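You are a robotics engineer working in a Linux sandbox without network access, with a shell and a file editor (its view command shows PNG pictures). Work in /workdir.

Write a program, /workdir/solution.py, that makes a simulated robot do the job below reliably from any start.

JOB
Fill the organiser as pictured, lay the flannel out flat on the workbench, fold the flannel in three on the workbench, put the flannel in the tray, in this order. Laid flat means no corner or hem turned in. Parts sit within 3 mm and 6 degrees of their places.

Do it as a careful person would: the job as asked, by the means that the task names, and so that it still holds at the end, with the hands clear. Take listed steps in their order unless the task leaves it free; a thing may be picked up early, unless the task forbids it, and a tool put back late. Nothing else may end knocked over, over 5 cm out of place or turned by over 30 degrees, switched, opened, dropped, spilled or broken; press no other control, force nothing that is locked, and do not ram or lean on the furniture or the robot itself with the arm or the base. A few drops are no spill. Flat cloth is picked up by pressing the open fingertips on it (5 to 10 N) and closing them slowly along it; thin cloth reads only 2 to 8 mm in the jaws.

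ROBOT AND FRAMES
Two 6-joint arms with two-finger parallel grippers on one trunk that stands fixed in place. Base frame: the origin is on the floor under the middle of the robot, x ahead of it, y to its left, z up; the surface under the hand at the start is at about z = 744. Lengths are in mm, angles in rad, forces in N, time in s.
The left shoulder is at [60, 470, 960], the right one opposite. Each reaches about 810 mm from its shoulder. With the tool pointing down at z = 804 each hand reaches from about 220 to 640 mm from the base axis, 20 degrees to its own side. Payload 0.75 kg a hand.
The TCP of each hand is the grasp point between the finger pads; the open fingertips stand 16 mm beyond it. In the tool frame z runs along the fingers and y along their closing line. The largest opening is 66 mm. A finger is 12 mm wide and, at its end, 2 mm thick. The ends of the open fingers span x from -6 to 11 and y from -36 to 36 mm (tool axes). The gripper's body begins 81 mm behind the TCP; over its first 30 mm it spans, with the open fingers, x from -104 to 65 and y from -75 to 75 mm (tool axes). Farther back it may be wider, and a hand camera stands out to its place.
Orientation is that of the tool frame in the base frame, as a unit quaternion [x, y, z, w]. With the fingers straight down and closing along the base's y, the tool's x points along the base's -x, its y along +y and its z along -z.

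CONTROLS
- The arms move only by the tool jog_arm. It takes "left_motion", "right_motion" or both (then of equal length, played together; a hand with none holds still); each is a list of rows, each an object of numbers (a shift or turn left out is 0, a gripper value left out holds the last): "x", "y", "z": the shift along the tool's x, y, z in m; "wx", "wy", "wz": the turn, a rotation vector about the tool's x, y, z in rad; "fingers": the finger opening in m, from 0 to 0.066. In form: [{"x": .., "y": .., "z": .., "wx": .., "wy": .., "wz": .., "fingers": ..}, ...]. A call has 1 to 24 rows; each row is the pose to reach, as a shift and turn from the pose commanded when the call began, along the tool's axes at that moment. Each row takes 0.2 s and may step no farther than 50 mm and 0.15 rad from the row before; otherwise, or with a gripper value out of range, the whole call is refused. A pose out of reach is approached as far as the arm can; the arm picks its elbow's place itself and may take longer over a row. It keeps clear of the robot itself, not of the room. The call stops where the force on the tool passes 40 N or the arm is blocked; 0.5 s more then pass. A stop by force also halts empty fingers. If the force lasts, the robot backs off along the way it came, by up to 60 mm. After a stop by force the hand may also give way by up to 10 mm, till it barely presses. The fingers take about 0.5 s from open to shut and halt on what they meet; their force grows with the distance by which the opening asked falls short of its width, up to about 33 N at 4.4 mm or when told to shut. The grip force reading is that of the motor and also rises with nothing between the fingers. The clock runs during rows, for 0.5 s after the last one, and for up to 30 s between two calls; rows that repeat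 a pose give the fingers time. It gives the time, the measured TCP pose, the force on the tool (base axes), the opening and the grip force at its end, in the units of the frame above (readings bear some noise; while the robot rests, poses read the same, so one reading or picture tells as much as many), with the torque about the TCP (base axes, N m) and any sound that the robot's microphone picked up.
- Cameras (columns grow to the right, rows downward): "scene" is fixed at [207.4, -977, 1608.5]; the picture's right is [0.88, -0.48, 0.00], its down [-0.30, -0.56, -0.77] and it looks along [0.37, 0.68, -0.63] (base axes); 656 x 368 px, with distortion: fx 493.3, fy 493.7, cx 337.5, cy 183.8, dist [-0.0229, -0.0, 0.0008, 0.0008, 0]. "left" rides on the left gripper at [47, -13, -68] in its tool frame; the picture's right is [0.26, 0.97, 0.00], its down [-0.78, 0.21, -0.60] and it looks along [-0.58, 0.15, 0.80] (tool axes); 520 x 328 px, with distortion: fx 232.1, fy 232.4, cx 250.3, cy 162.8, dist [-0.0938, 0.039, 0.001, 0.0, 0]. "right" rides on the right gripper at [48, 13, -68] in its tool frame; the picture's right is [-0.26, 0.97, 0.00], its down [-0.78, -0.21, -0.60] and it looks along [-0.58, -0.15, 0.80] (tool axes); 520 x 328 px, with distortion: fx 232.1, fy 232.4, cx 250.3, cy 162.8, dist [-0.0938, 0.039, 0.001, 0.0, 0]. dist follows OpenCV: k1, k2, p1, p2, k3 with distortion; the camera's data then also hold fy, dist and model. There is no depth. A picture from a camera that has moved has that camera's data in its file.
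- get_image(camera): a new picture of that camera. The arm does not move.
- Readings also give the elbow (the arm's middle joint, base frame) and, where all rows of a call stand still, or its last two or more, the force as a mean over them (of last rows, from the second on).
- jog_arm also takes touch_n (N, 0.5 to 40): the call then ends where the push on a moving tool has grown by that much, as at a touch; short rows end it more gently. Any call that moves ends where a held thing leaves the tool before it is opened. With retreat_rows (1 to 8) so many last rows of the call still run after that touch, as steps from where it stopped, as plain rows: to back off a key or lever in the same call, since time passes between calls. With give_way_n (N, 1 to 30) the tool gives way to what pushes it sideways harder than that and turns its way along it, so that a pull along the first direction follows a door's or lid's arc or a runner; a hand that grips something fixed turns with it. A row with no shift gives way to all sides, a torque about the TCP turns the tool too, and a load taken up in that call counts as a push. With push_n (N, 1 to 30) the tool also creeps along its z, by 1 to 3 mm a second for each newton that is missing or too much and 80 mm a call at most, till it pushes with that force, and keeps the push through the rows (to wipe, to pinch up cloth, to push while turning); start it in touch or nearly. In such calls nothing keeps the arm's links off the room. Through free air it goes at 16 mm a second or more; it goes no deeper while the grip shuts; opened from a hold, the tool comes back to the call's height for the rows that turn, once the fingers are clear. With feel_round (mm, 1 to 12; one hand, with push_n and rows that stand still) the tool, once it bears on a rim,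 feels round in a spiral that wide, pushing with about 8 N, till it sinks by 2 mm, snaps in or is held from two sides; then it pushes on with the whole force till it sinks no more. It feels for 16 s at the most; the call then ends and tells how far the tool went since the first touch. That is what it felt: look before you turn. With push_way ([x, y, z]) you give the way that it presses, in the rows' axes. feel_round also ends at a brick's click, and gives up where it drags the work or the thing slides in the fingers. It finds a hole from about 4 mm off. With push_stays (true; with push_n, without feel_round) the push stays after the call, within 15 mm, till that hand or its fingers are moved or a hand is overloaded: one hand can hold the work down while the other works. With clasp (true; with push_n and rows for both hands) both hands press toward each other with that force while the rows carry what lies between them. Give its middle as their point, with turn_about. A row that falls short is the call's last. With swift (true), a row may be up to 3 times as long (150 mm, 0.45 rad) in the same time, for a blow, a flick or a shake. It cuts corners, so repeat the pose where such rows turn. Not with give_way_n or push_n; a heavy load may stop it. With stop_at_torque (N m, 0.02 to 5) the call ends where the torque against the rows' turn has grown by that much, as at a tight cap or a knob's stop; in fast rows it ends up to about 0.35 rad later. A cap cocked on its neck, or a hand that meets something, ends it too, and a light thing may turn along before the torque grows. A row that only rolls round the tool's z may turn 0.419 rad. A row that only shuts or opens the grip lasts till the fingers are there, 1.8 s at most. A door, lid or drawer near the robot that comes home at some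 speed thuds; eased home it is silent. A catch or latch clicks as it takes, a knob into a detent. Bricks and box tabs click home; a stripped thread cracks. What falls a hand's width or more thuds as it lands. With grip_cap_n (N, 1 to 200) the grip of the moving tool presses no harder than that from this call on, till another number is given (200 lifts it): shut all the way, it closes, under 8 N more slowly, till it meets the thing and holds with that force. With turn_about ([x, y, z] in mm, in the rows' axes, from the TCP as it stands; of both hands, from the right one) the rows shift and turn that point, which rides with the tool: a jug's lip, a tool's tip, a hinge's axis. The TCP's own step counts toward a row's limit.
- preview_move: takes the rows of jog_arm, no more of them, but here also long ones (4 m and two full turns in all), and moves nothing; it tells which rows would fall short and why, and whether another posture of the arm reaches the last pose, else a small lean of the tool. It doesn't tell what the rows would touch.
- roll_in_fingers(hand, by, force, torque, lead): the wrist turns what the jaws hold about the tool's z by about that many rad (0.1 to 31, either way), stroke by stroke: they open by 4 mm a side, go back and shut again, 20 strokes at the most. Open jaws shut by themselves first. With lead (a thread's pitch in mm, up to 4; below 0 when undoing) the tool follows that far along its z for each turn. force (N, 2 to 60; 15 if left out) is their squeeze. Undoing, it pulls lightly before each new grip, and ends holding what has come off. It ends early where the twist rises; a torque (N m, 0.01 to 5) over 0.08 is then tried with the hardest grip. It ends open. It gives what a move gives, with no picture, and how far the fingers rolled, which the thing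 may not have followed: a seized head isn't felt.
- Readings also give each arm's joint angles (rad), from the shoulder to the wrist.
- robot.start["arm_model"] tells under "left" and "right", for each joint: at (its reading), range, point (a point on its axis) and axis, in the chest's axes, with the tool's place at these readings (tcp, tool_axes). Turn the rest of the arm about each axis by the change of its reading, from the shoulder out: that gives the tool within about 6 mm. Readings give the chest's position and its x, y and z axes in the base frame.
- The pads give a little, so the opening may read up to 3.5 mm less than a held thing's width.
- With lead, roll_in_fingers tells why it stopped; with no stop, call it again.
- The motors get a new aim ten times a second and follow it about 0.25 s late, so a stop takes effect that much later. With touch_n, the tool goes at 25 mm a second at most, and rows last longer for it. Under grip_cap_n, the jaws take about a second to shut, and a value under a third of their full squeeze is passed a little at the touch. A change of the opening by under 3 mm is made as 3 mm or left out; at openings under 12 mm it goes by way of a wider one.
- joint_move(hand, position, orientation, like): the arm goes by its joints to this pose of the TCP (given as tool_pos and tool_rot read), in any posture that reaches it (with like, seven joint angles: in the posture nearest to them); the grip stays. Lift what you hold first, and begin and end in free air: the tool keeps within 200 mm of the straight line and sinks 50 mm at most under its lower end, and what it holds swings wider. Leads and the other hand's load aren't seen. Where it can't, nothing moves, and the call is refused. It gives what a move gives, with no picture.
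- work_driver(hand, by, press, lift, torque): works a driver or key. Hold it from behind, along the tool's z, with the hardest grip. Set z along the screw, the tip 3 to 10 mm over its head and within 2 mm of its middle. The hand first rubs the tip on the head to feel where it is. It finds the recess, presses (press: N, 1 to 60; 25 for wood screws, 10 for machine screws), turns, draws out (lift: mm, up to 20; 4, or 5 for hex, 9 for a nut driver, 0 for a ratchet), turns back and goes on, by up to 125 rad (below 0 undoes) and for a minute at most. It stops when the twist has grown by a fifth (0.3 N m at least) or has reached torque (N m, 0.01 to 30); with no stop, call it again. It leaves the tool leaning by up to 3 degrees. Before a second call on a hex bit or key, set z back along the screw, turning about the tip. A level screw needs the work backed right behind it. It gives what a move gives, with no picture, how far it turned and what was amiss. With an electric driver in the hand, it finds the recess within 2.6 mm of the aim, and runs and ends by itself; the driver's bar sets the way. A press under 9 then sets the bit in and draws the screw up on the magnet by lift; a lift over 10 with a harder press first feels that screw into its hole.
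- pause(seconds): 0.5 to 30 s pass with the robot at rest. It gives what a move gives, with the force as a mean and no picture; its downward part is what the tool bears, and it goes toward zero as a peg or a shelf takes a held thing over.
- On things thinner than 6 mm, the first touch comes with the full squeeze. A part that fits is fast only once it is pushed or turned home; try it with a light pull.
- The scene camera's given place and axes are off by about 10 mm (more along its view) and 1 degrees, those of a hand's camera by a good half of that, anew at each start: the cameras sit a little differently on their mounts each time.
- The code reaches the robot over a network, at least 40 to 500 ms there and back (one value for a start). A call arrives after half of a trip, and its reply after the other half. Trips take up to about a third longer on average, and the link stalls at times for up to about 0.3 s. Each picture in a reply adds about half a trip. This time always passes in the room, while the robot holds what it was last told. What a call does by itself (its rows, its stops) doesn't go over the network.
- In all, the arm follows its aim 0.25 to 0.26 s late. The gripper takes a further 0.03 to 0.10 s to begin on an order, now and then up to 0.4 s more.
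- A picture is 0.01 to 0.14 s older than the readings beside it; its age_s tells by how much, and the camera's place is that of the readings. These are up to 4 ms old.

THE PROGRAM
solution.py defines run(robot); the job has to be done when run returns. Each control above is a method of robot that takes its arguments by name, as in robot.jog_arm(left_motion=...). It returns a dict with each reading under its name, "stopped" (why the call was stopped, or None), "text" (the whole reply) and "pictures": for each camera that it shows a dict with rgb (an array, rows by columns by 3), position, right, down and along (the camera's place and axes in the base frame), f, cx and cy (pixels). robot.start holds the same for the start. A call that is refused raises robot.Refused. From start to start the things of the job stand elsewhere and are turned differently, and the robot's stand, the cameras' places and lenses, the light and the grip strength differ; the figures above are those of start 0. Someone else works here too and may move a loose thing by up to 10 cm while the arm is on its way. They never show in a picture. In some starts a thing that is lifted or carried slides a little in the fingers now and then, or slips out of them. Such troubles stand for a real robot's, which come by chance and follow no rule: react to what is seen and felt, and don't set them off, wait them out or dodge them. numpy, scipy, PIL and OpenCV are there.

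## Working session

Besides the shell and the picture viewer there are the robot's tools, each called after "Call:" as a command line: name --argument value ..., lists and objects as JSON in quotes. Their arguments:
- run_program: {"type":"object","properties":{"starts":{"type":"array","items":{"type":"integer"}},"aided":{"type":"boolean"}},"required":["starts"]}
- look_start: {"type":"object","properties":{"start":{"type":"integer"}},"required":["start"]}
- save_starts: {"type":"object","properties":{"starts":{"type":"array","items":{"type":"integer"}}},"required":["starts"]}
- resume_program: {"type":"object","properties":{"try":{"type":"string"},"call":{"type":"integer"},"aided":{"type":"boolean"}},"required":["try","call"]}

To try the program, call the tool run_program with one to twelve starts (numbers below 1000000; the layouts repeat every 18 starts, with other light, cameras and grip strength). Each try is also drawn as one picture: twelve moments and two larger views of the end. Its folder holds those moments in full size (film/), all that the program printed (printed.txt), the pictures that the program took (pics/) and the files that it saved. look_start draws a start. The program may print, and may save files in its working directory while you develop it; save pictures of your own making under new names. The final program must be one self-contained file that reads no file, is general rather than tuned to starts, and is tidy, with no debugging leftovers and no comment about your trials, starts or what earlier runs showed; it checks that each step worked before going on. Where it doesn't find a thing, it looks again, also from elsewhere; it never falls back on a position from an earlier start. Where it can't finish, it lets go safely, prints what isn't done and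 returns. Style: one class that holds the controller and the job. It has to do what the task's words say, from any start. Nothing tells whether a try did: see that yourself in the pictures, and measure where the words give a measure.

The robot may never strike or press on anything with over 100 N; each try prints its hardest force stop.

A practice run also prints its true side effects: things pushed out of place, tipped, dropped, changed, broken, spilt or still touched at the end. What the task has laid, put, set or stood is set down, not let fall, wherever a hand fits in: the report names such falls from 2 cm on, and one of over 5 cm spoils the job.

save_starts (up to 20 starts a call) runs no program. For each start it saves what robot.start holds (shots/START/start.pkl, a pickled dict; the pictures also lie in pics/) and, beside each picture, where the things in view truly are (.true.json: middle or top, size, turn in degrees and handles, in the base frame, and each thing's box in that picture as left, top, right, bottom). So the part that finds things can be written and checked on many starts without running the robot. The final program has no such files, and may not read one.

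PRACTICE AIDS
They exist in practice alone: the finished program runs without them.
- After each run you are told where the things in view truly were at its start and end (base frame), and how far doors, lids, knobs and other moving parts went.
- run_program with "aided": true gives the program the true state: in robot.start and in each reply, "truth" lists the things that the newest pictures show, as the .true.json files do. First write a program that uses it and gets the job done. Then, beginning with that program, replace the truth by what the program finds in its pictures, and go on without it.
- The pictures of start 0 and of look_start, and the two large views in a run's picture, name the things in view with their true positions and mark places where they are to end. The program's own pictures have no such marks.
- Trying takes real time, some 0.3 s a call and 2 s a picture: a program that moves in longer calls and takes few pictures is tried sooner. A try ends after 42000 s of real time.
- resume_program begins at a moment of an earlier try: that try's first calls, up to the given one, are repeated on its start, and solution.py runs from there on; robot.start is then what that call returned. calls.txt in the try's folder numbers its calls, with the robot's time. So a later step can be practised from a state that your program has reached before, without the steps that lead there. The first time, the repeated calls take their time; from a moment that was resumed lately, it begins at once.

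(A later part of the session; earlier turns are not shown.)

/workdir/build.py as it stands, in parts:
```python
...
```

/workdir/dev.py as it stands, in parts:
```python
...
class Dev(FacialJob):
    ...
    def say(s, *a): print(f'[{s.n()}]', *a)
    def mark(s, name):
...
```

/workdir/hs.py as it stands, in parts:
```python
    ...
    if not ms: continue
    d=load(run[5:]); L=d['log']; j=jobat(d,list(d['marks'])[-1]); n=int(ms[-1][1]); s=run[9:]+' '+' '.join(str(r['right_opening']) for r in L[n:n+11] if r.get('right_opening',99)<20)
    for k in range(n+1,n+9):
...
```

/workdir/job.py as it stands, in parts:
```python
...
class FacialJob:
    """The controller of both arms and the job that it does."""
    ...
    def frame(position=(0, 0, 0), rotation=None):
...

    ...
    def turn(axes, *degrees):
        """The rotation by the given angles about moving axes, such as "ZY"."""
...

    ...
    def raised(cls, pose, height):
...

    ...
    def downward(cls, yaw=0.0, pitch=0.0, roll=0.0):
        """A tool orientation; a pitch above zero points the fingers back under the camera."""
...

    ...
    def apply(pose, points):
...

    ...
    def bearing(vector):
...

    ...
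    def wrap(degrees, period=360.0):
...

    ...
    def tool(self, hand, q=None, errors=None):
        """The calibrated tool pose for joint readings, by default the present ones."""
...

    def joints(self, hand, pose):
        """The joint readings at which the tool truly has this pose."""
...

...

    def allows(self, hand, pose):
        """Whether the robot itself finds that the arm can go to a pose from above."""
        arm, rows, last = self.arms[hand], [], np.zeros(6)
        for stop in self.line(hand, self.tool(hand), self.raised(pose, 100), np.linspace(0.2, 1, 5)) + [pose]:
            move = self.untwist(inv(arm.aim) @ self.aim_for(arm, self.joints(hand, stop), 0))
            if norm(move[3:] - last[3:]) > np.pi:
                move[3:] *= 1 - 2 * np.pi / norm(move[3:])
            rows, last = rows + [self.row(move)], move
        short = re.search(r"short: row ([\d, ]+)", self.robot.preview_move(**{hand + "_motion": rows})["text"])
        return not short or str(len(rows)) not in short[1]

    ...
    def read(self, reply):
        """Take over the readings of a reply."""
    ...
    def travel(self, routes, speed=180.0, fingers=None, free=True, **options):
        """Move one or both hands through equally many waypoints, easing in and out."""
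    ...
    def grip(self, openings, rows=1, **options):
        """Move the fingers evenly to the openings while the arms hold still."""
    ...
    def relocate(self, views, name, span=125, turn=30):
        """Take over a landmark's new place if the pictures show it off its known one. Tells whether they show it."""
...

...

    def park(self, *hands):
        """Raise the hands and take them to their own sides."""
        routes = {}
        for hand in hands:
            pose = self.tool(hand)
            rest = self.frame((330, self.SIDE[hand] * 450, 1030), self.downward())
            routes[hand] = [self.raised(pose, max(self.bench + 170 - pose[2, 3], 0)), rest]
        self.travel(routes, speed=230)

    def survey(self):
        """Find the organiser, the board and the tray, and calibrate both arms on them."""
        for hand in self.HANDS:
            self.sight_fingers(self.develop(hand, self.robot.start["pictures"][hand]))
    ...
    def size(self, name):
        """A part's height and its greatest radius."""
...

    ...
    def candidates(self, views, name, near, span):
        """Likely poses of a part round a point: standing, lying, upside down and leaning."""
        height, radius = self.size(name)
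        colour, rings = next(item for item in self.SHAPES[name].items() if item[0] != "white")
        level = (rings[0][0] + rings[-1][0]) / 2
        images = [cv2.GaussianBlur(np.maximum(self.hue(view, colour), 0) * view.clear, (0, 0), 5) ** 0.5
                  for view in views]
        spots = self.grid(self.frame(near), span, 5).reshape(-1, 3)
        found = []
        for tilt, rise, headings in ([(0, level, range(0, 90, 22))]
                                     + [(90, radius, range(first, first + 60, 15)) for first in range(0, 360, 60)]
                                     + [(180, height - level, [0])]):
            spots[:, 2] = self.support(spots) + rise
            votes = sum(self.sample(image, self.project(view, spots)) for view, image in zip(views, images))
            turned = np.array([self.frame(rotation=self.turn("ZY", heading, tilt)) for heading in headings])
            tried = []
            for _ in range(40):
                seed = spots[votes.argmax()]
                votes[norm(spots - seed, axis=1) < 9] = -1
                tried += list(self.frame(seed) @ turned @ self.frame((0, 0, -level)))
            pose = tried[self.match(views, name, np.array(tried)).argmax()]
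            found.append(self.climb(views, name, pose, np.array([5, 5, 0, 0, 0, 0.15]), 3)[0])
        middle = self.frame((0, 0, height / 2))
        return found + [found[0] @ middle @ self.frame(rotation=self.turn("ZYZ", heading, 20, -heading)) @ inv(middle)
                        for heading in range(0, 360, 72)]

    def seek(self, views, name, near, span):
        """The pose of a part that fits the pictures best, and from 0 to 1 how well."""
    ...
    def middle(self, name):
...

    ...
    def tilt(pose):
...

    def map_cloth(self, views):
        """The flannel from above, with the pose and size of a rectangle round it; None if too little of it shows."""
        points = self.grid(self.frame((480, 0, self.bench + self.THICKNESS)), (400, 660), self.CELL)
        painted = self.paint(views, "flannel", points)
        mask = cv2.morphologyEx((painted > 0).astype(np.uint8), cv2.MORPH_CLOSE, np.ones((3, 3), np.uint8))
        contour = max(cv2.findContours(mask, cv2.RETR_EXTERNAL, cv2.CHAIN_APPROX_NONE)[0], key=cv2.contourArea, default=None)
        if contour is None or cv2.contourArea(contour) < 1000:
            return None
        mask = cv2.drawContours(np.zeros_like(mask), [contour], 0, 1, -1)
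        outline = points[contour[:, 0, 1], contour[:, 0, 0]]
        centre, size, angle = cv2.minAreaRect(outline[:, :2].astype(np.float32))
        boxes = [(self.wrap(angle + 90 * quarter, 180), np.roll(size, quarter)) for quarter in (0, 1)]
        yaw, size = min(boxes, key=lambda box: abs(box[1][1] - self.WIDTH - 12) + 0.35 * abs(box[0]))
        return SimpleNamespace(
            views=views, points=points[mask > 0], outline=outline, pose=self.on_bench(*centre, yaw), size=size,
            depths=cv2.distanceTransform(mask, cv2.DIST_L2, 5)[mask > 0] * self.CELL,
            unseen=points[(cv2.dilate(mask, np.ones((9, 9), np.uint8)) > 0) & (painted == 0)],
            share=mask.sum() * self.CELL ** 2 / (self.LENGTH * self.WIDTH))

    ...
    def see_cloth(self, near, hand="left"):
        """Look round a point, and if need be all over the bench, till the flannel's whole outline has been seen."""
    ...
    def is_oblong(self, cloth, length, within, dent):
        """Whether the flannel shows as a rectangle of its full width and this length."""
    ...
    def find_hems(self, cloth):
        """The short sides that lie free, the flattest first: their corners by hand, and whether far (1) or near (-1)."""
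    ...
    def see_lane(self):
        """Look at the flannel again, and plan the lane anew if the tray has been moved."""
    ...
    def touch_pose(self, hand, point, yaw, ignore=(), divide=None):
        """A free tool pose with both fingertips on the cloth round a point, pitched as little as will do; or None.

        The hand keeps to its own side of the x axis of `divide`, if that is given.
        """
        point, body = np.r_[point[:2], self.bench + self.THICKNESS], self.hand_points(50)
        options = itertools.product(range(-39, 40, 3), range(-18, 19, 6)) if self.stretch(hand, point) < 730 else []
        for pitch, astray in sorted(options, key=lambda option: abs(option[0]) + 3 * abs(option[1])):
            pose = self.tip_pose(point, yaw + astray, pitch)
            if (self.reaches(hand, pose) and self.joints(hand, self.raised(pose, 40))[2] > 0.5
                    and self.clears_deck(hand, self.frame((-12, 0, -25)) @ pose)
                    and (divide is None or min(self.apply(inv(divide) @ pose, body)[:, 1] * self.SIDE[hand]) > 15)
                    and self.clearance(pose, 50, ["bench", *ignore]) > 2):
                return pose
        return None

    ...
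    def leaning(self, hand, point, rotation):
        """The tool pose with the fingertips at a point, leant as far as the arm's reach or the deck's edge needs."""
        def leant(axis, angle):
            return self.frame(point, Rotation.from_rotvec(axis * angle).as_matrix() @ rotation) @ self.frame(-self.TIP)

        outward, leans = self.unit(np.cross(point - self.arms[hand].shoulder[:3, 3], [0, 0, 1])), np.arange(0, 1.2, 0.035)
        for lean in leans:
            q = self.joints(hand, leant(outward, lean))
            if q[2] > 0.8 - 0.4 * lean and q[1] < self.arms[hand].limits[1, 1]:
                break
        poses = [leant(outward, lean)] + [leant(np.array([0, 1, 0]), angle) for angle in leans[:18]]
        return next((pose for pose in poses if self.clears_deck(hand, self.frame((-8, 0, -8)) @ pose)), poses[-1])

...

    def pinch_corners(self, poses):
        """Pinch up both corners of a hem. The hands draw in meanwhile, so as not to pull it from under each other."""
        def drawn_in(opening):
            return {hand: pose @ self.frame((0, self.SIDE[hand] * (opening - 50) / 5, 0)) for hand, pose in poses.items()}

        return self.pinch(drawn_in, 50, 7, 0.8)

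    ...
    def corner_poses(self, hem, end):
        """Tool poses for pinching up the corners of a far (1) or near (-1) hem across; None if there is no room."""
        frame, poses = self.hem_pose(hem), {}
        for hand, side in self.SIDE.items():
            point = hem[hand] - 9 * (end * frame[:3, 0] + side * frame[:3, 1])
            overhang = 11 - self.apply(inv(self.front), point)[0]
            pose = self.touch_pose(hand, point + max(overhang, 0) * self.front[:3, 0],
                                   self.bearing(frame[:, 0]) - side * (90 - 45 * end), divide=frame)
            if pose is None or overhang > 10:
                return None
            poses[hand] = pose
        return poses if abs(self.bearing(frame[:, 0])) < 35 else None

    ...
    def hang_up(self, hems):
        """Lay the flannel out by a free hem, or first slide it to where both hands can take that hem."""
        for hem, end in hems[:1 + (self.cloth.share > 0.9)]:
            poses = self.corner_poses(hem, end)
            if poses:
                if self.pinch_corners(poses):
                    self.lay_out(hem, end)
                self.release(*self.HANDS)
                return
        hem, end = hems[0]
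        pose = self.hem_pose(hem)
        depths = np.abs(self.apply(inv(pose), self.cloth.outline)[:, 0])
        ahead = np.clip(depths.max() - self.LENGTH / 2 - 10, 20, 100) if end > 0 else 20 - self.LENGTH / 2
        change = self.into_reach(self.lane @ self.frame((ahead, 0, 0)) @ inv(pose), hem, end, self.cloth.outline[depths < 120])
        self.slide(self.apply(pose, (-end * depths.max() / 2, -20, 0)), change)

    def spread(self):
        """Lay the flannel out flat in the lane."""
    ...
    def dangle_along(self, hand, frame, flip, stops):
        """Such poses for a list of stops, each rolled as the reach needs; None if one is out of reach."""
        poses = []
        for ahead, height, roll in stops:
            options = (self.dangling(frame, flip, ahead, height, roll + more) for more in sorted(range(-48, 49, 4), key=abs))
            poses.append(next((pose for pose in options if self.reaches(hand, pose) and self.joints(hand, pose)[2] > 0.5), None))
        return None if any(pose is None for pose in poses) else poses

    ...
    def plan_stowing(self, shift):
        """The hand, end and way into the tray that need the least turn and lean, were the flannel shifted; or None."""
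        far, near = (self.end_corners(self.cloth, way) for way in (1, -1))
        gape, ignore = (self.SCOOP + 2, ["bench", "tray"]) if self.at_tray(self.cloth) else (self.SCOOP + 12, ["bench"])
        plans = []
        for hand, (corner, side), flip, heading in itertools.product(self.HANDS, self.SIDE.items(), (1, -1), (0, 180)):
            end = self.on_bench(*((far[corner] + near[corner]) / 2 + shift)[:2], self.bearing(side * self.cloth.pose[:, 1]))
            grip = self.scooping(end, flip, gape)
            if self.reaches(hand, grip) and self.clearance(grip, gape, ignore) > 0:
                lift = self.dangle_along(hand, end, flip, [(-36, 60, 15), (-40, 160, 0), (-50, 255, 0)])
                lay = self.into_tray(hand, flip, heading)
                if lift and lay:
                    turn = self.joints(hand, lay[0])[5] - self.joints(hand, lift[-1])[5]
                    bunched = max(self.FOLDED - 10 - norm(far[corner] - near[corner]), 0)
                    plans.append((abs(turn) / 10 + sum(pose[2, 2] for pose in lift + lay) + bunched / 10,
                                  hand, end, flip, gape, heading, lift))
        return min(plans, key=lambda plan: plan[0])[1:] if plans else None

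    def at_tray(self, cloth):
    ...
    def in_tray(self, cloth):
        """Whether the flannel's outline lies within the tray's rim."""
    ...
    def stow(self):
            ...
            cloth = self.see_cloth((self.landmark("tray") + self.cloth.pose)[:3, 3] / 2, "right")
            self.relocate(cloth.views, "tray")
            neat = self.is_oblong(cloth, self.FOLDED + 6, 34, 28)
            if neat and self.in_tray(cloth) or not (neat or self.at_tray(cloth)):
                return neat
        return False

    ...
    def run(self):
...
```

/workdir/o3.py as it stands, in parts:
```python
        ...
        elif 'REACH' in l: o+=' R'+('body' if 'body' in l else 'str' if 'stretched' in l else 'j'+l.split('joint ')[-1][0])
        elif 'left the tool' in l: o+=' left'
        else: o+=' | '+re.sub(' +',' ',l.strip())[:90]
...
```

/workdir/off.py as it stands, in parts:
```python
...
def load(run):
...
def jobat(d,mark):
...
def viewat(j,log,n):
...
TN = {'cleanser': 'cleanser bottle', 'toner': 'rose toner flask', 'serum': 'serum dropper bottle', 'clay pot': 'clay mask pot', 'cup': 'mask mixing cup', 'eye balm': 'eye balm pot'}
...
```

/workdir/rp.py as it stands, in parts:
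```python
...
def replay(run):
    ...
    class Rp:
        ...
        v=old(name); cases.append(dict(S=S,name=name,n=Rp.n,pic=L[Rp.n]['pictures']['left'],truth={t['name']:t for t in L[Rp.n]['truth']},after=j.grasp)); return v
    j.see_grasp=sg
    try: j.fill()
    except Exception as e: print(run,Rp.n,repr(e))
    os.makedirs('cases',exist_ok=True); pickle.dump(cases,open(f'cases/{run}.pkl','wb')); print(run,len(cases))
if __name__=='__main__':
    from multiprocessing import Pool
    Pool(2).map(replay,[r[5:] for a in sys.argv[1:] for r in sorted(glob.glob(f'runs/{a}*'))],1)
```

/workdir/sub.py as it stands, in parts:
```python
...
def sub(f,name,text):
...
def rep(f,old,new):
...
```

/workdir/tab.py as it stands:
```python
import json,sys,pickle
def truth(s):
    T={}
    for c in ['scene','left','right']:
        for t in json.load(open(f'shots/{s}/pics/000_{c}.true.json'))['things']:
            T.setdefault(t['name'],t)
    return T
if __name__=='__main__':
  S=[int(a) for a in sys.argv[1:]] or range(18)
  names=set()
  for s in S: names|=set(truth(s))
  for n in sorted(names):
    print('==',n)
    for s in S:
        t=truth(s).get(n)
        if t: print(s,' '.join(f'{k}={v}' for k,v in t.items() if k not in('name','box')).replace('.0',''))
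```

View /workdir/tmp/a.png

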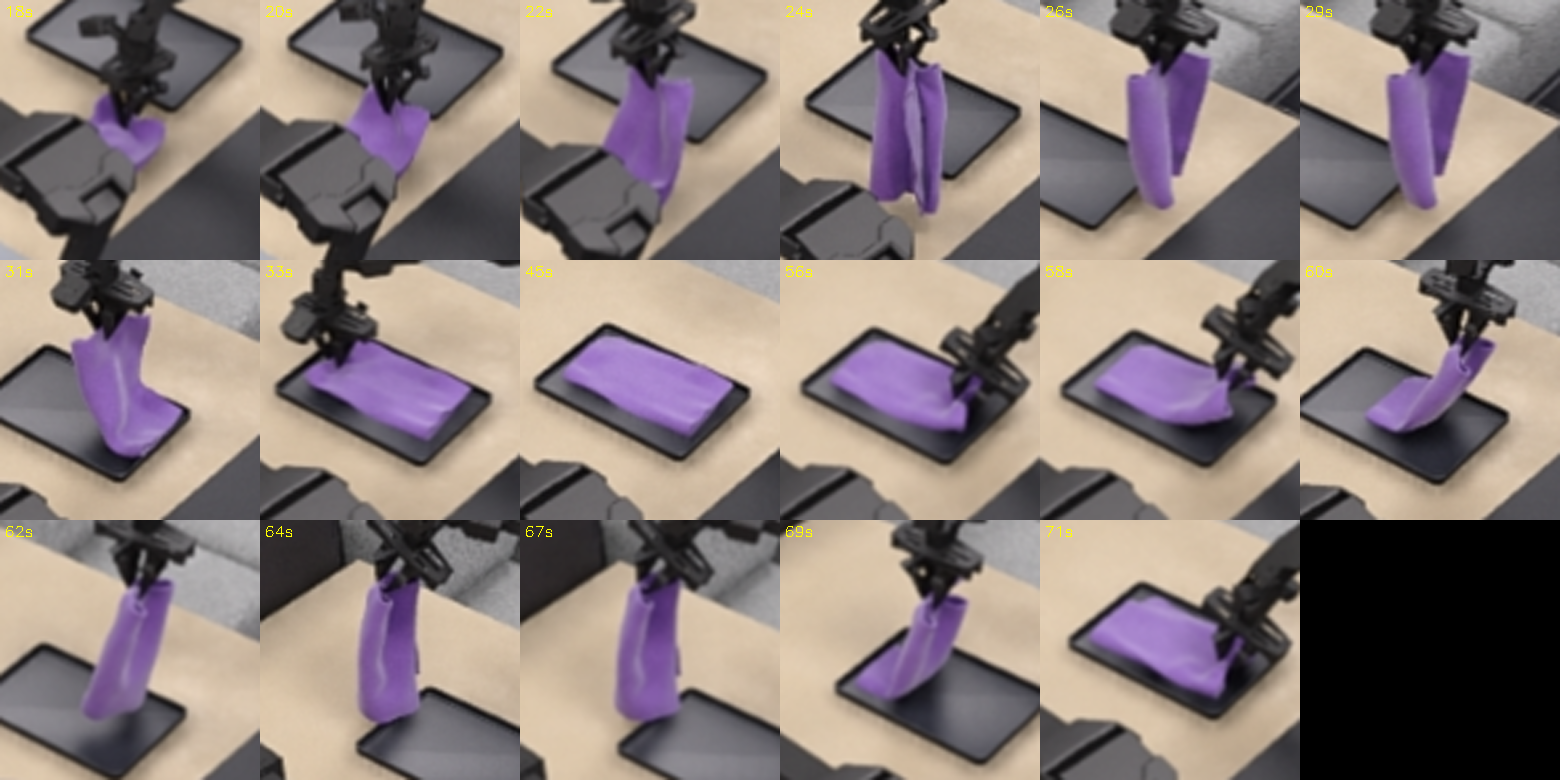

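```bash
cd /workdir && python3 build.py - && python3 - <<'E'
import re
s=open('rp.py').read()
s=s.replace("    j.see_grasp=sg\n","""    j.see_grasp=sg
    ins=[]; oi=j.inspect
    def insp(name):
        oi(name); S=copy.deepcopy({k:v for k,v in j.__dict__.items() if k in('arms','places','parts','seated','grasp','held','bench')})
        ns=[n for n in range(Rp.n-9,Rp.n+1) if L[n].get('pictures')][-3:]+[n for n in range(Rp.n+1,Rp.n+25) if L[n].get('pictures')][:1]
        ins.append(dict(S=S,name=name,n=Rp.n,log={k:L[k] for n in ns for k in(n-1,n)},ns=ns,truth={t['name']:t for r in L[:Rp.n+1] for t in r.get('truth',[])}))
    j.inspect=insp
""").replace("print(run,len(cases))","os.makedirs('insp',exist_ok=True); pickle.dump(ins,open(f'insp/{run}.pkl','wb'))")
open('rp.py','w').write(s)
E
OMP_NUM_THREADS=1 python3 rp.py 043; cat > t34.py <<'E'
from off import *
import glob,copy
def cases(name=None):
    for f in sorted(glob.glob('insp/*.pkl')):
        for c in pickle.load(open(f,'rb')):
            if name in(None,c['name']): c['run']=f[14:-4]; yield c
def job(c):
    j=FacialJob.__new__(FacialJob); j.__dict__.update(copy.deepcopy(c['S'])); j.say=lambda *a:None
    return j,[viewat(j,c['log'],n) for n in c['ns']]
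def err(j,c,P):
    T=c['truth']; o=T['facial organiser']; t=T[TN[c['name']]]; d=j.places['organiser'][:2]-o['centre'][:2]
    return np.r_[j.apply(P,(0,0,j.size(c['name'])[0]/2))-t['centre']-[*d,j.bench+34-o['foot_top_z'][1]],j.wrap(j.bearing(P[:,0])-t['yaw']-90,90 if c['name']=='toner' else 360)]
if __name__=='__main__':
    for c in cases('toner'):
        j,V=job(c); print(c['run'],c['n'],err(j,c,j.parts['toner']),round(j.tilt(j.parts['toner'])),c['truth'][TN['toner']]['yaw'],end=' | ')
E
python3 t34.py; python3 - <<'E'
from off import *
import glob
print()
for r in sorted(glob.glob('runs/043*'))+['runs/041_start65']:
    L=load(r[5:])['log']; A=np.array([(x[h+'_joint angles'][3],norm(x[h+'_contact_force']),h=='left') for x in L if 'time_s' in x for h in('left','right')])
    print(r[9:],*[[int(A[(A[:,0]>a)&(A[:,0]<=a+.1)&(A[:,2]==k),1].max(initial=0)) for a in(.4,.5,.6,.7,.8)] for k in (1,0)])
E
```

```text
105 72 [ 0.  -1.1  0.6  0.6] 0 147.0 | 77 76 [ 1.2 -0.   0.3 -0.3] 0 -91.0 | 83 89 [  0.4  -0.7   0.5 -35.3] 0 -44.0 | 83 108 [ -0.6  -0.4   0.2 -17.8] 0 -44.0 | 85 71 [-0.2 -0.5  0.3  0.4] 0 64.0 | 86 71 [ 0.2 -1.3  0.8  0.4] 0 -91.0 | 89 76 [ 1.3  4.5 -0.5 13.5] 0 52.0 | 89 132 [ 1.4  2.2  0.  -0.4] 0 83.0 | 90 74 [-2.5 -1.7 -0.5 30.8] 90 -13.0 | 90 104 [-1.6 -1.5  0.4  0.3] 0 -151.0 | 92 71 [ 0.1  0.5 -0.6  5.6] 90 39.0 | 92 106 [0.3 0.2 0.3 0. ] 0 -168.0 | 96 86 [0.5 0.6 0.  0.5] 0 -119.0 | 99 78 [-0.2  0.1  0.3 -0.5] 0 -153.0 | 
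start105 [2, 21, 25, 27, 24] [18, 20, 23, 24, 25]
start77 [0, 16, 21, 18, 19] [6, 23, 22, 22, 27]
start83 [20, 22, 23, 28, 28] [29, 24, 23, 29, 27]
start85 [6, 24, 26, 21, 26] [0, 22, 22, 24, 23]
start86 [9, 20, 27, 24, 23] [0, 5, 23, 22, 24]
start89 [20, 21, 22, 19, 25] [19, 0, 25, 23, 24]
start90 [20, 20, 23, 22, 23] [20, 17, 21, 21, 25]
start92 [15, 8, 23, 24, 24] [0, 23, 25, 22, 26]
start96 [26, 20, 22, 23, 22] [21, 23, 24, 27, 19]
start99 [19, 20, 22, 24, 25] [21, 29, 23, 22, 26]
start65 [25, 23, 24, 28, 25] [0, 33, 24, 28, 26]
```

```bash
cd /workdir && python3 - <<'E'
from off import *
for run in('043_start83','041_start65'):
    L=load(run)['log']
    for n,x in enumerate(L):
        if 'passed its limit' in str(x.get('stopped')): print(n,x['stopped'][11:30],x['stopped'][70:150:1][:8],np.round(x['right_joint angles'],2).tolist(),x['left_contact_force'],x['right_contact_force'],'near' in x['text'])
    A=np.array([(x['right_joint angles'][3],norm(x['right_contact_force']),x['right_joint angles'][1]) for x in L if 'time_s' in x])
    print([int(A[(A[:,0]>a)&(A[:,0]<=a+.1),1].max(initial=0)) for a in np.arange(.4,2,.1)])
    if run[-2:]=='83': print(L[388]['text'][:420])
E
```

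```text
94 row 7 (left hand):  t 48 N ( [0.05, -0.28, 0.0, 1.96, 0.08, 1.44, 0.12] [-4.2, -0.8, 6.3] [-1.0, 1.0, -2.3] False
385 row 5 (right hand): at 40 N  [0.68, 1.18, 0.0, 0.4, 0.06, 1.34, 0.19] [1.9, -1.4, -1.1] [-16.4, -14.1, 1.4] False
388 row 9 (right hand): at 40 N  [0.68, 1.2, 0.0, 0.5, 0.06, 1.27, 0.19] [0.1, -1.2, 1.5] [-8.4, -6.5, -2.5] False
392 row 2 (right hand): at 40 N  [0.68, 1.2, 0.0, 0.5, 0.06, 1.26, 0.19] [-7.4, 4.6, 2.9] [13.6, 11.0, -1.2] False
395 row 3 (right hand): at 40 N  [0.68, 1.2, 0.0, 0.49, 0.06, 1.28, 0.2] [-6.0, 3.7, 1.3] [13.6, 11.7, 0.2] False
398 row 2 (right hand): at 40 N  [0.68, 1.2, 0.0, 0.48, 0.06, 1.28, 0.2] [-3.5, 3.0, 2.4] [6.9, 5.7, -2.7] False
401 row 3 (right hand): at 40 N  [0.69, 1.2, 0.0, 0.48, 0.06, 1.28, 0.21] [-11.4, 6.2, 1.7] [18.4, 14.4, -1.7] False
[29, 24, 23, 29, 27, 18, 22, 18, 19, 20, 18, 19, 14, 23, 8, 10]
time_s: 698.8
left_tool_pos: [592.0, 152.3, 768.8]
left_tool_rot: [0.501, 0.862, -0.014, 0.072]
left_contact_force: [0.1, -1.2, 1.5]
left_wrist_torque: [-0.1, -0.07, -0.03]
left_opening: 49.8
left_grasp_force: 0.1
left_joint angles: [0.531, 1.147, 0.0, 0.637, 0.028, 1.216, -0.532]
left_elbow: [317.0, 319.0, 1029.0]
right_tool_pos: [547.7, -64.5, 780.7]
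right_tool_rot: [-0.234, 0.968, 0.063, 0.068]
right_contact_force
295 row 5 (right hand): at 40 N  [0.77, 1.2, 0.0, 0.55, 0.13, 1.06, -0.1] [-1.5, 1.0, 2.6] [-11.2, -11.2, 1.4] False
429 row 5 (right hand): at 40 N  [1.12, 0.81, 0.0, 1.35, 0.08, 0.9, -0.91] [0.5, -2.0, 2.6] [2.7, 3.8, 3.0] False
[0, 33, 24, 28, 26, 22, 21, 20, 19, 17, 13, 14, 14, 10, 7, 10]
```

```bash
cd /workdir && python3 - <<'E'
from sub import *
rep('20','''    def allows(self''','''    def at_ease(self, hand, pose):
        """Whether the elbow is well bent, or else the hand leans far. A stretched arm reads friction as a great force."""
        return self.joints(hand, pose)[2] > np.interp(180 - self.tilt(pose), (30, 39), (0.78, 0.5))

    def allows(self''')
rep('80','self.joints(hand, self.raised(pose, 40))[2] > 0.5','self.at_ease(hand, self.raised(pose, 40))')
rep('80','''            q = self.joints(hand, leant(outward, lean))
            if q[2] > 0.8 - 0.4 * lean and q[1] < self.arms[hand].limits[1, 1]:
                break
        poses = [leant(outward, lean)] + [''','''            pose = leant(outward, lean)
            if self.at_ease(hand, pose) and self.joints(hand, pose)[1] < self.arms[hand].limits[1, 1]:
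                break
        poses = [pose] + [''')
rep('85','self.joints(hand, pose)[2] > 0.5)','self.at_ease(hand, pose))')
rep('80','def pinch_corners(self, poses):','def pinch_corners(self, poses, end):'); rep('80','self.SIDE[hand] * (opening - 50) / 5','end * self.SIDE[hand] * (opening - 50) / 5'); rep('80','self.pinch_corners(poses)','self.pinch_corners(poses, end)')
sub('40','park','''
    def park(self, *hands):
        """Raise the hands and take them to their own sides."""
        def route(hand):
            pose = self.tool(hand)
            return [self.raised(pose, max(self.bench + 170 - pose[2, 3], 0)),
                    self.frame((330, self.SIDE[hand] * 450, 1030), self.downward())]

        for _ in range(3):
            if not self.travel({hand: route(hand) for hand in hands}, speed=230):
                break
''')
rep('50','''        return found + [found[0] @ middle @ self.frame(rotation=self.turn("ZYZ", heading, 20, -heading)) @ inv(middle)
                        for heading in range(0, 360, 72)]''','''        turns = [self.turn("ZYZ", heading, 20, -heading) for heading in range(0, 360, 72)]
        turns += [self.turn("Z", spin) for spin in range(15, 90, 15) if colour == self.SQUARE]
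        return found + [found[0] @ middle @ self.frame(rotation=turn) @ inv(middle) for turn in turns]''')
rep('70','def map_cloth(self, views):','def map_cloth(self, views, height=THICKNESS):'); rep('70','(480, 0, self.bench + self.THICKNESS)','(480, 0, self.bench + height)')
rep('85','''            self.relocate(cloth.views, "tray")
''','''            self.relocate(cloth.views, "tray")
            if self.at_tray(cloth):
                cloth = self.cloth = self.map_cloth(cloth.views, self.LANDMARKS["tray"][3])
''')
rep('85','(self.SCOOP + 2, [','(self.SCOOP + 7, [')
E
python3 build.py - ; cat > t35.py <<'E'
from t34 import *
for c in cases('toner'):
    j,V=job(c); t=time.time(); P,s=j.seek(V[:3],'toner',j.middle('toner'),120); print(c['run'],c['n'],err(j,c,P),round(j.tilt(P)),round(s,2),end=' | ')
print(time.time()-t)
for r in sorted(glob.glob('runs/04[13]*')):
    d=load(r[5:]); L=d['log']
    if 'fold2' not in d['marks']: continue
    j=jobat(d,'fold2'); j.say=lambda *a:print(*a[1:],end=' ')
    for k in d['keep']:
        if k[0]>d['marks']['fold2'][0]:
            V=[viewat(j,L,n) for n in k[2]]; j.relocate(V,'tray'); c=j.map_cloth(V,18.5)
            if j.at_tray(c): print(r[9:],end=' '); j.is_oblong(c,136,0,0); j.in_tray(c); print()
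E
python3 t35.py
```

```text
105 72 [ 0.  -1.1  0.6  0.6] 0 0.83 | 77 76 [ 1.1 -0.1  0.3 -0.4] 0 0.84 | 83 89 [-0.  -0.7  0.5  0.6] 0 0.83 | 83 108 [ 0.2 -0.7  0.4  0.4] 0 0.83 | 85 71 [-0.2 -0.5  0.3  0.5] 0 0.81 | 86 71 [ 0.1 -1.2  0.8  0.5] 0 0.83 | 89 76 [ 1.4  1.1 -0.3 -0.2] 0 0.85 | 89 132 [ 1.4  2.2  0.1 -0.4] 0 0.9 | 90 74 [-2.5 -1.6 -0.5 38.5] 90 0.76 | 90 104 [-1.6 -1.5  0.4  0.2] 0 0.86 | 92 71 [ 0.1  0.5 -0.6  6. ] 90 0.81 | 92 106 [0.3 0.1 0.3 0.1] 0 0.88 | 96 86 [ 0.6  0.7 -0.   0.7] 0 0.74 | 99 78 [-0.2  0.1  0.3 -0.6] 0 0.85 | 1.1594419479370117
start57 [-7. 12. 17.  4.] 17 [-13.7 -27.4] 
start61 [ 2. 14.  7.  8.] 11 [-20.2 -15.7] 
start64 [-31.  14.  -2. -22.] 15 [-3.5 -5.8] 
start65 [ 5. 10. -7. -4.] 18 [ 39.6 -23.5] 
start66 [2. 4. 8. 8.] 7 [-16.5 -30.9] 
start70 [  8. -11.  -5.   9.] 9 [-12.9 -16.8] 
start73 [ 4. 10. -9. -7.] 10 [16.6 -7.5] 
start105 [ 13. -15.   2.   7.] 9 [-15.  -16.4] 
start77 [2. 4. 9. 7.] 8 [-6.8 -5. ] 
start77 [12.  3. 19. 14.] 11 [-10.  -24.5] 
start83 [  8. -22.  18.  13.] 13 [-13.5 -27. ] 
start83 [-5. -8.  7.  5.] 9 [-17.7 -29.5] 
start85 [8. 3. 7. 2.] 9 [-16.1 -27. ] 
start86 [3. 3. 5. 7.] 6 [-18.8 -24.9] 
start89 [6. 7. 8. 9.] 9 [-12.9 -11.4] 
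start90 [5. 5. 8. 8.] 8 [-14.4 -25.2] 
start92 [ 2. -1. 15. 11.] 9 [-11.9 -15.1] 
start96 [ 5. -1.  7.  6.] 12 [-16.5 -16.2] 
start99 [ 3.  0.  9. 17.] 10 [-14.8 -29.8] 
```

```bash
cd /workdir && python3 - <<'E'
from sub import *
rep('85','self.is_oblong(cloth, self.FOLDED + 6, 34, 28)','self.is_oblong(cloth, self.FOLDED, 27, 24)')
from off import *
import glob
for r in sorted(glob.glob('runs/043*')):
    L=load(r[5:])['log']
    for n,x in enumerate(L):
        if 'left the tool' in str(x.get('stopped')):
            print(r[9:],n,x['stopped'][11:62],[(y['left_opening'],y['right_opening'],round(y['left_tool_pos'][2])) for y in L[n-2:n+2] if 'time_s' in y])
E
python3 pn.py 043 | sed 's/,z[-0-9]*,c[-0-9]*//g; s/,e[-0-9]*//g; s/| N[^|]*//g'
```

```text
start105 362 row 7 (right hand): the held thing left the tool; t [(2.6, 3.2, 862), (2.6, 3.2, 844), (2.6, 0.0, 827), (2.6, 0.0, 827)]
start83 486 row 3 (right hand): the held thing left the tool; t [(2.7, 3.0, 874), (2.7, 2.7, 857), (2.7, 0.0, 852), (2.7, 0.0, 852)]
start86 323 row 9 (right hand): the held thing left the tool; t [(2.5, 3.4, 794), (2.5, 3.4, 864), (2.5, 0.0, 850), (2.5, 0.0, 850)]
start89 363 row 4 (right hand): the held thing left the tool; t [(49.3, 50.6, 755), (3.2, 2.9, 755), (2.9, 0.0, 777), (2.9, 0.0, 777)]
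start89 393 row 5 (left hand): the held thing left the tool; th [(2.6, 2.9, 794), (2.6, 2.9, 861), (0.0, 2.9, 854), (0.0, 2.9, 854)]
start92 307 row 4 (left hand): the held thing left the tool; th [(50.2, 50.2, 750), (4.8, 4.4, 750), (0.0, 4.4, 797), (0.0, 4.4, 797)]
start105 | F9,8=4.4 F7,4=4.4 | F8,8=4.4 F4,2=2.8 | F8,4=4.0 F7,1=3.2
start77 | F9,10=3.4 F12,3=3.6 | F9,7=5.6 F11,2=3.8
start83 | F8,8=4.6 F8,5=3.4 | F9,7=7.2 F-2,6=7.6 | F11,5=3.4 F-3,-2=2.7 | F9,6=4.2 F1,4=2.7
start85 | F4,7=4.3 F11,6=4.3 | F4,7=2.3 F1,2=3.9
start86 | F7,8=4.4 F9,2=4.2 | F8,9=2.5 F9,1=4.0 | F7,5=2.9 F2,1=4.0
start89 | F9,6=4.2 F18,5=4.2 | F12,5=3.5 F19,7=4.5 | F7,6=3.2 F14,-0=4.5
start90 | F3,10=3.4 F5,5=4.2 | F6,5=2.8 F1,4=3.9
start92 | F4,9=4.8 F12,5=4.4 | F6,10=4.0 F11,5=4.4 | F8,4=3.5 F1,6=4.4
start96 | F8,7=3.0 F14,6=4.0 | F10,5=2.9 F5,5=4.0
start99 | F7,10=5.8 F11,6=4.4 | F10,5=3.1 F3,4=3.7
```

```bash
cd /workdir && python3 - <<'E'
from sub import *
rep('80','hem[hand] - 9 * (end','hem[hand] - 11 * (end'); rep('80','(opening - 50) / 5','(opening - 50) / 4')
E
cat > e18.py <<'E'

def lose(j,hand,k):
    old=j.lead_cloth
    def lead(stops,speed=70,turning_back=1):
        j.lead_cloth=old; ot=j.travel; c=[0]
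        def tr(*a,**kw):
            r=ot(*a,**kw); c[0]+=1
            if c[0]==k: j.travel=ot; j.grip({hand:30},2); j.grip({hand:0},2); j.say('LOSE',hand,k,j.arms[hand].opening)
            return r
        j.travel=tr; return old(stops,speed,turning_back)
    j.lead_cloth=lead
def main(j):
    j.held=None
    j.see_cloth(j.lane[:3,3])
    for hand,k in CASES:
        lose(j,hand,k); j.hang_up([h for h in j.find_hems(j.cloth) if h[1]>0]); j.see_lane(); j.mark(f'lost{k}'); j.spread(); j.say('RECOVERED')
CASES=[('left',5),('right',4),('left',2),('right',3)]
E
python3 build.py e18.py 043_start99 flat
```

```text
resume at call 280
```

Call:
resume_program --try "043_start99" --call 280 --aided true

```text
start 99: the program ran to its end; ended at 562 s after 33 calls; force stops 0; side effects: none; picture: runs/044_start99/film.png
truly, at the start (base frame, mm): cleanser bottle middle [412.0, 254.0, 797.0], turned -89.0 degrees; rose toner flask middle [415.0, 424.0, 795.0], turned -153.0 degrees; serum dropper bottle middle [411.0, 329.0, 792.0], turned -89.0 degrees; clay mask pot middle [331.0, 328.0, 776.0], turned -89.0 degrees; mask mixing cup middle [339.0, 200.0, 773.0], turned 72.0 degrees; eye balm pot middle [337.0, 425.0, 774.0], turned 5.0 degrees; flannel middle [489.0, 34.0, 762.0], its own corners [[509.0, -58.0, 748.0], [503.0, 13.0, 748.0], [531.0, 217.0, 756.0], [633.0, -3.0, 749.0]], 41% lying open; workbench top [641.0, -12.0, 745.0], turned -89.0 degrees; facial kit board middle [446.0, 330.0, 749.0], turned -89.0 degrees; facial organiser middle [541.0, 331.0, 766.0], turned -89.0 degrees; tray middle [508.0, -341.0, 755.0], turned -82.0 degrees
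truly, at the end (base frame, mm): cleanser bottle middle [571.0, 397.0, 807.0], turned -88.0 degrees; rose toner flask middle [572.0, 332.0, 805.0], turned 91.0 degrees; serum dropper bottle middle [573.0, 265.0, 802.0], turned -91.0 degrees; clay mask pot middle [511.0, 397.0, 786.0], turned -88.0 degrees; mask mixing cup middle [512.0, 331.0, 784.0], turned -50.0 degrees; eye balm pot middle [513.0, 264.0, 784.0], turned -89.0 degrees; flannel middle [441.0, -39.0, 752.0], its own corners [[274.0, -174.0, 748.0], [243.0, 71.0, 753.0], [574.0, -46.0, 748.0], [655.0, -100.0, 755.0]], 80% lying open; workbench top [641.0, -12.0, 745.0], turned -89.0 degrees; cloth tray top [508.0, -341.0, 749.0], turned -82.0 degrees; facial kit board middle [446.0, 330.0, 749.0], turned -89.0 degrees; tray middle [508.0, -341.0, 755.0], turned -82.0 degrees; facial organiser middle [542.0, 331.0, 766.0], turned -89.0 degrees
```

```bash
cd /workdir && grep -v "pressed\|drift" runs/044_start99/out.txt | sed 's/  */ /g; s/, /,/g' | cut -c1-140 | grep "^\[\|Trouble:"; cat cv.py | cut -c1-200; python3 cv.py 044_start99:0,1
```

```text
[7] cloth 3 0.99 [456.6 -11.8 2.1] [398. 247.] [[-203,-122,3],[-193,123,9],[194,117,5],[184,-118,11]] 1.0 13
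[7] hems [1.6,-2.1]
[14] pinched 6.1 5.1
[21] LOSE left 5 0.0
[33] cloth 3 0.79 [447.7 -26.1 8.3] [392. 248.] [[-196,-122,3],[-190,125,8],[120,-39,3],[192,-104,10]] 0.8 36
"""cv.py run k... : crops round the flannel of the pictures of the k-th see_cloth"""
from off import *
import glob
ims=[];lab=[]
for a in sys.argv[1:]:
    r,ks=a.split(':'); run=sorted(glob.glob('runs/'+r+'*'))[-1][5:]; d=load(run); L=d['log']
    for k in ks.split(','):
        for n in d['keep'][int(k)][2][:int(__import__('os').environ.get('N',3))]:
            im=list(L[n]['pictures'].values())[0]['rgb']; t=FacialJob.tint(im.astype(np.float32)); m=cv2.morphologyEx(((t[...,1]>28)&(t[...,0]>8)).astype(np.uint8),cv2.MORPH_OPEN,np.ones((7,7)))
            cs=cv2.findContours(m,0,1)[0]; x,y,w,h=cv2.boundingRect(max(cs,key=cv2.contourArea)) if cs else (0,0,520,328); s=int(max(w,h)*1.35)
            ims.append(cv2.resize(cv2.getRectSubPix(np.ascontiguousarray(im[...,::-1]),(s,s),(x+w/2,y+h/2)),(380,380),interpolation=cv2.INTER_CUBIC)); lab.append(f'{run[9:]}:{n}')
mont(ims,'tmp/a.png',min(len(ims),4 if len(ims)<5 else 6),1 if len(ims)<5 else .68,lab)
```

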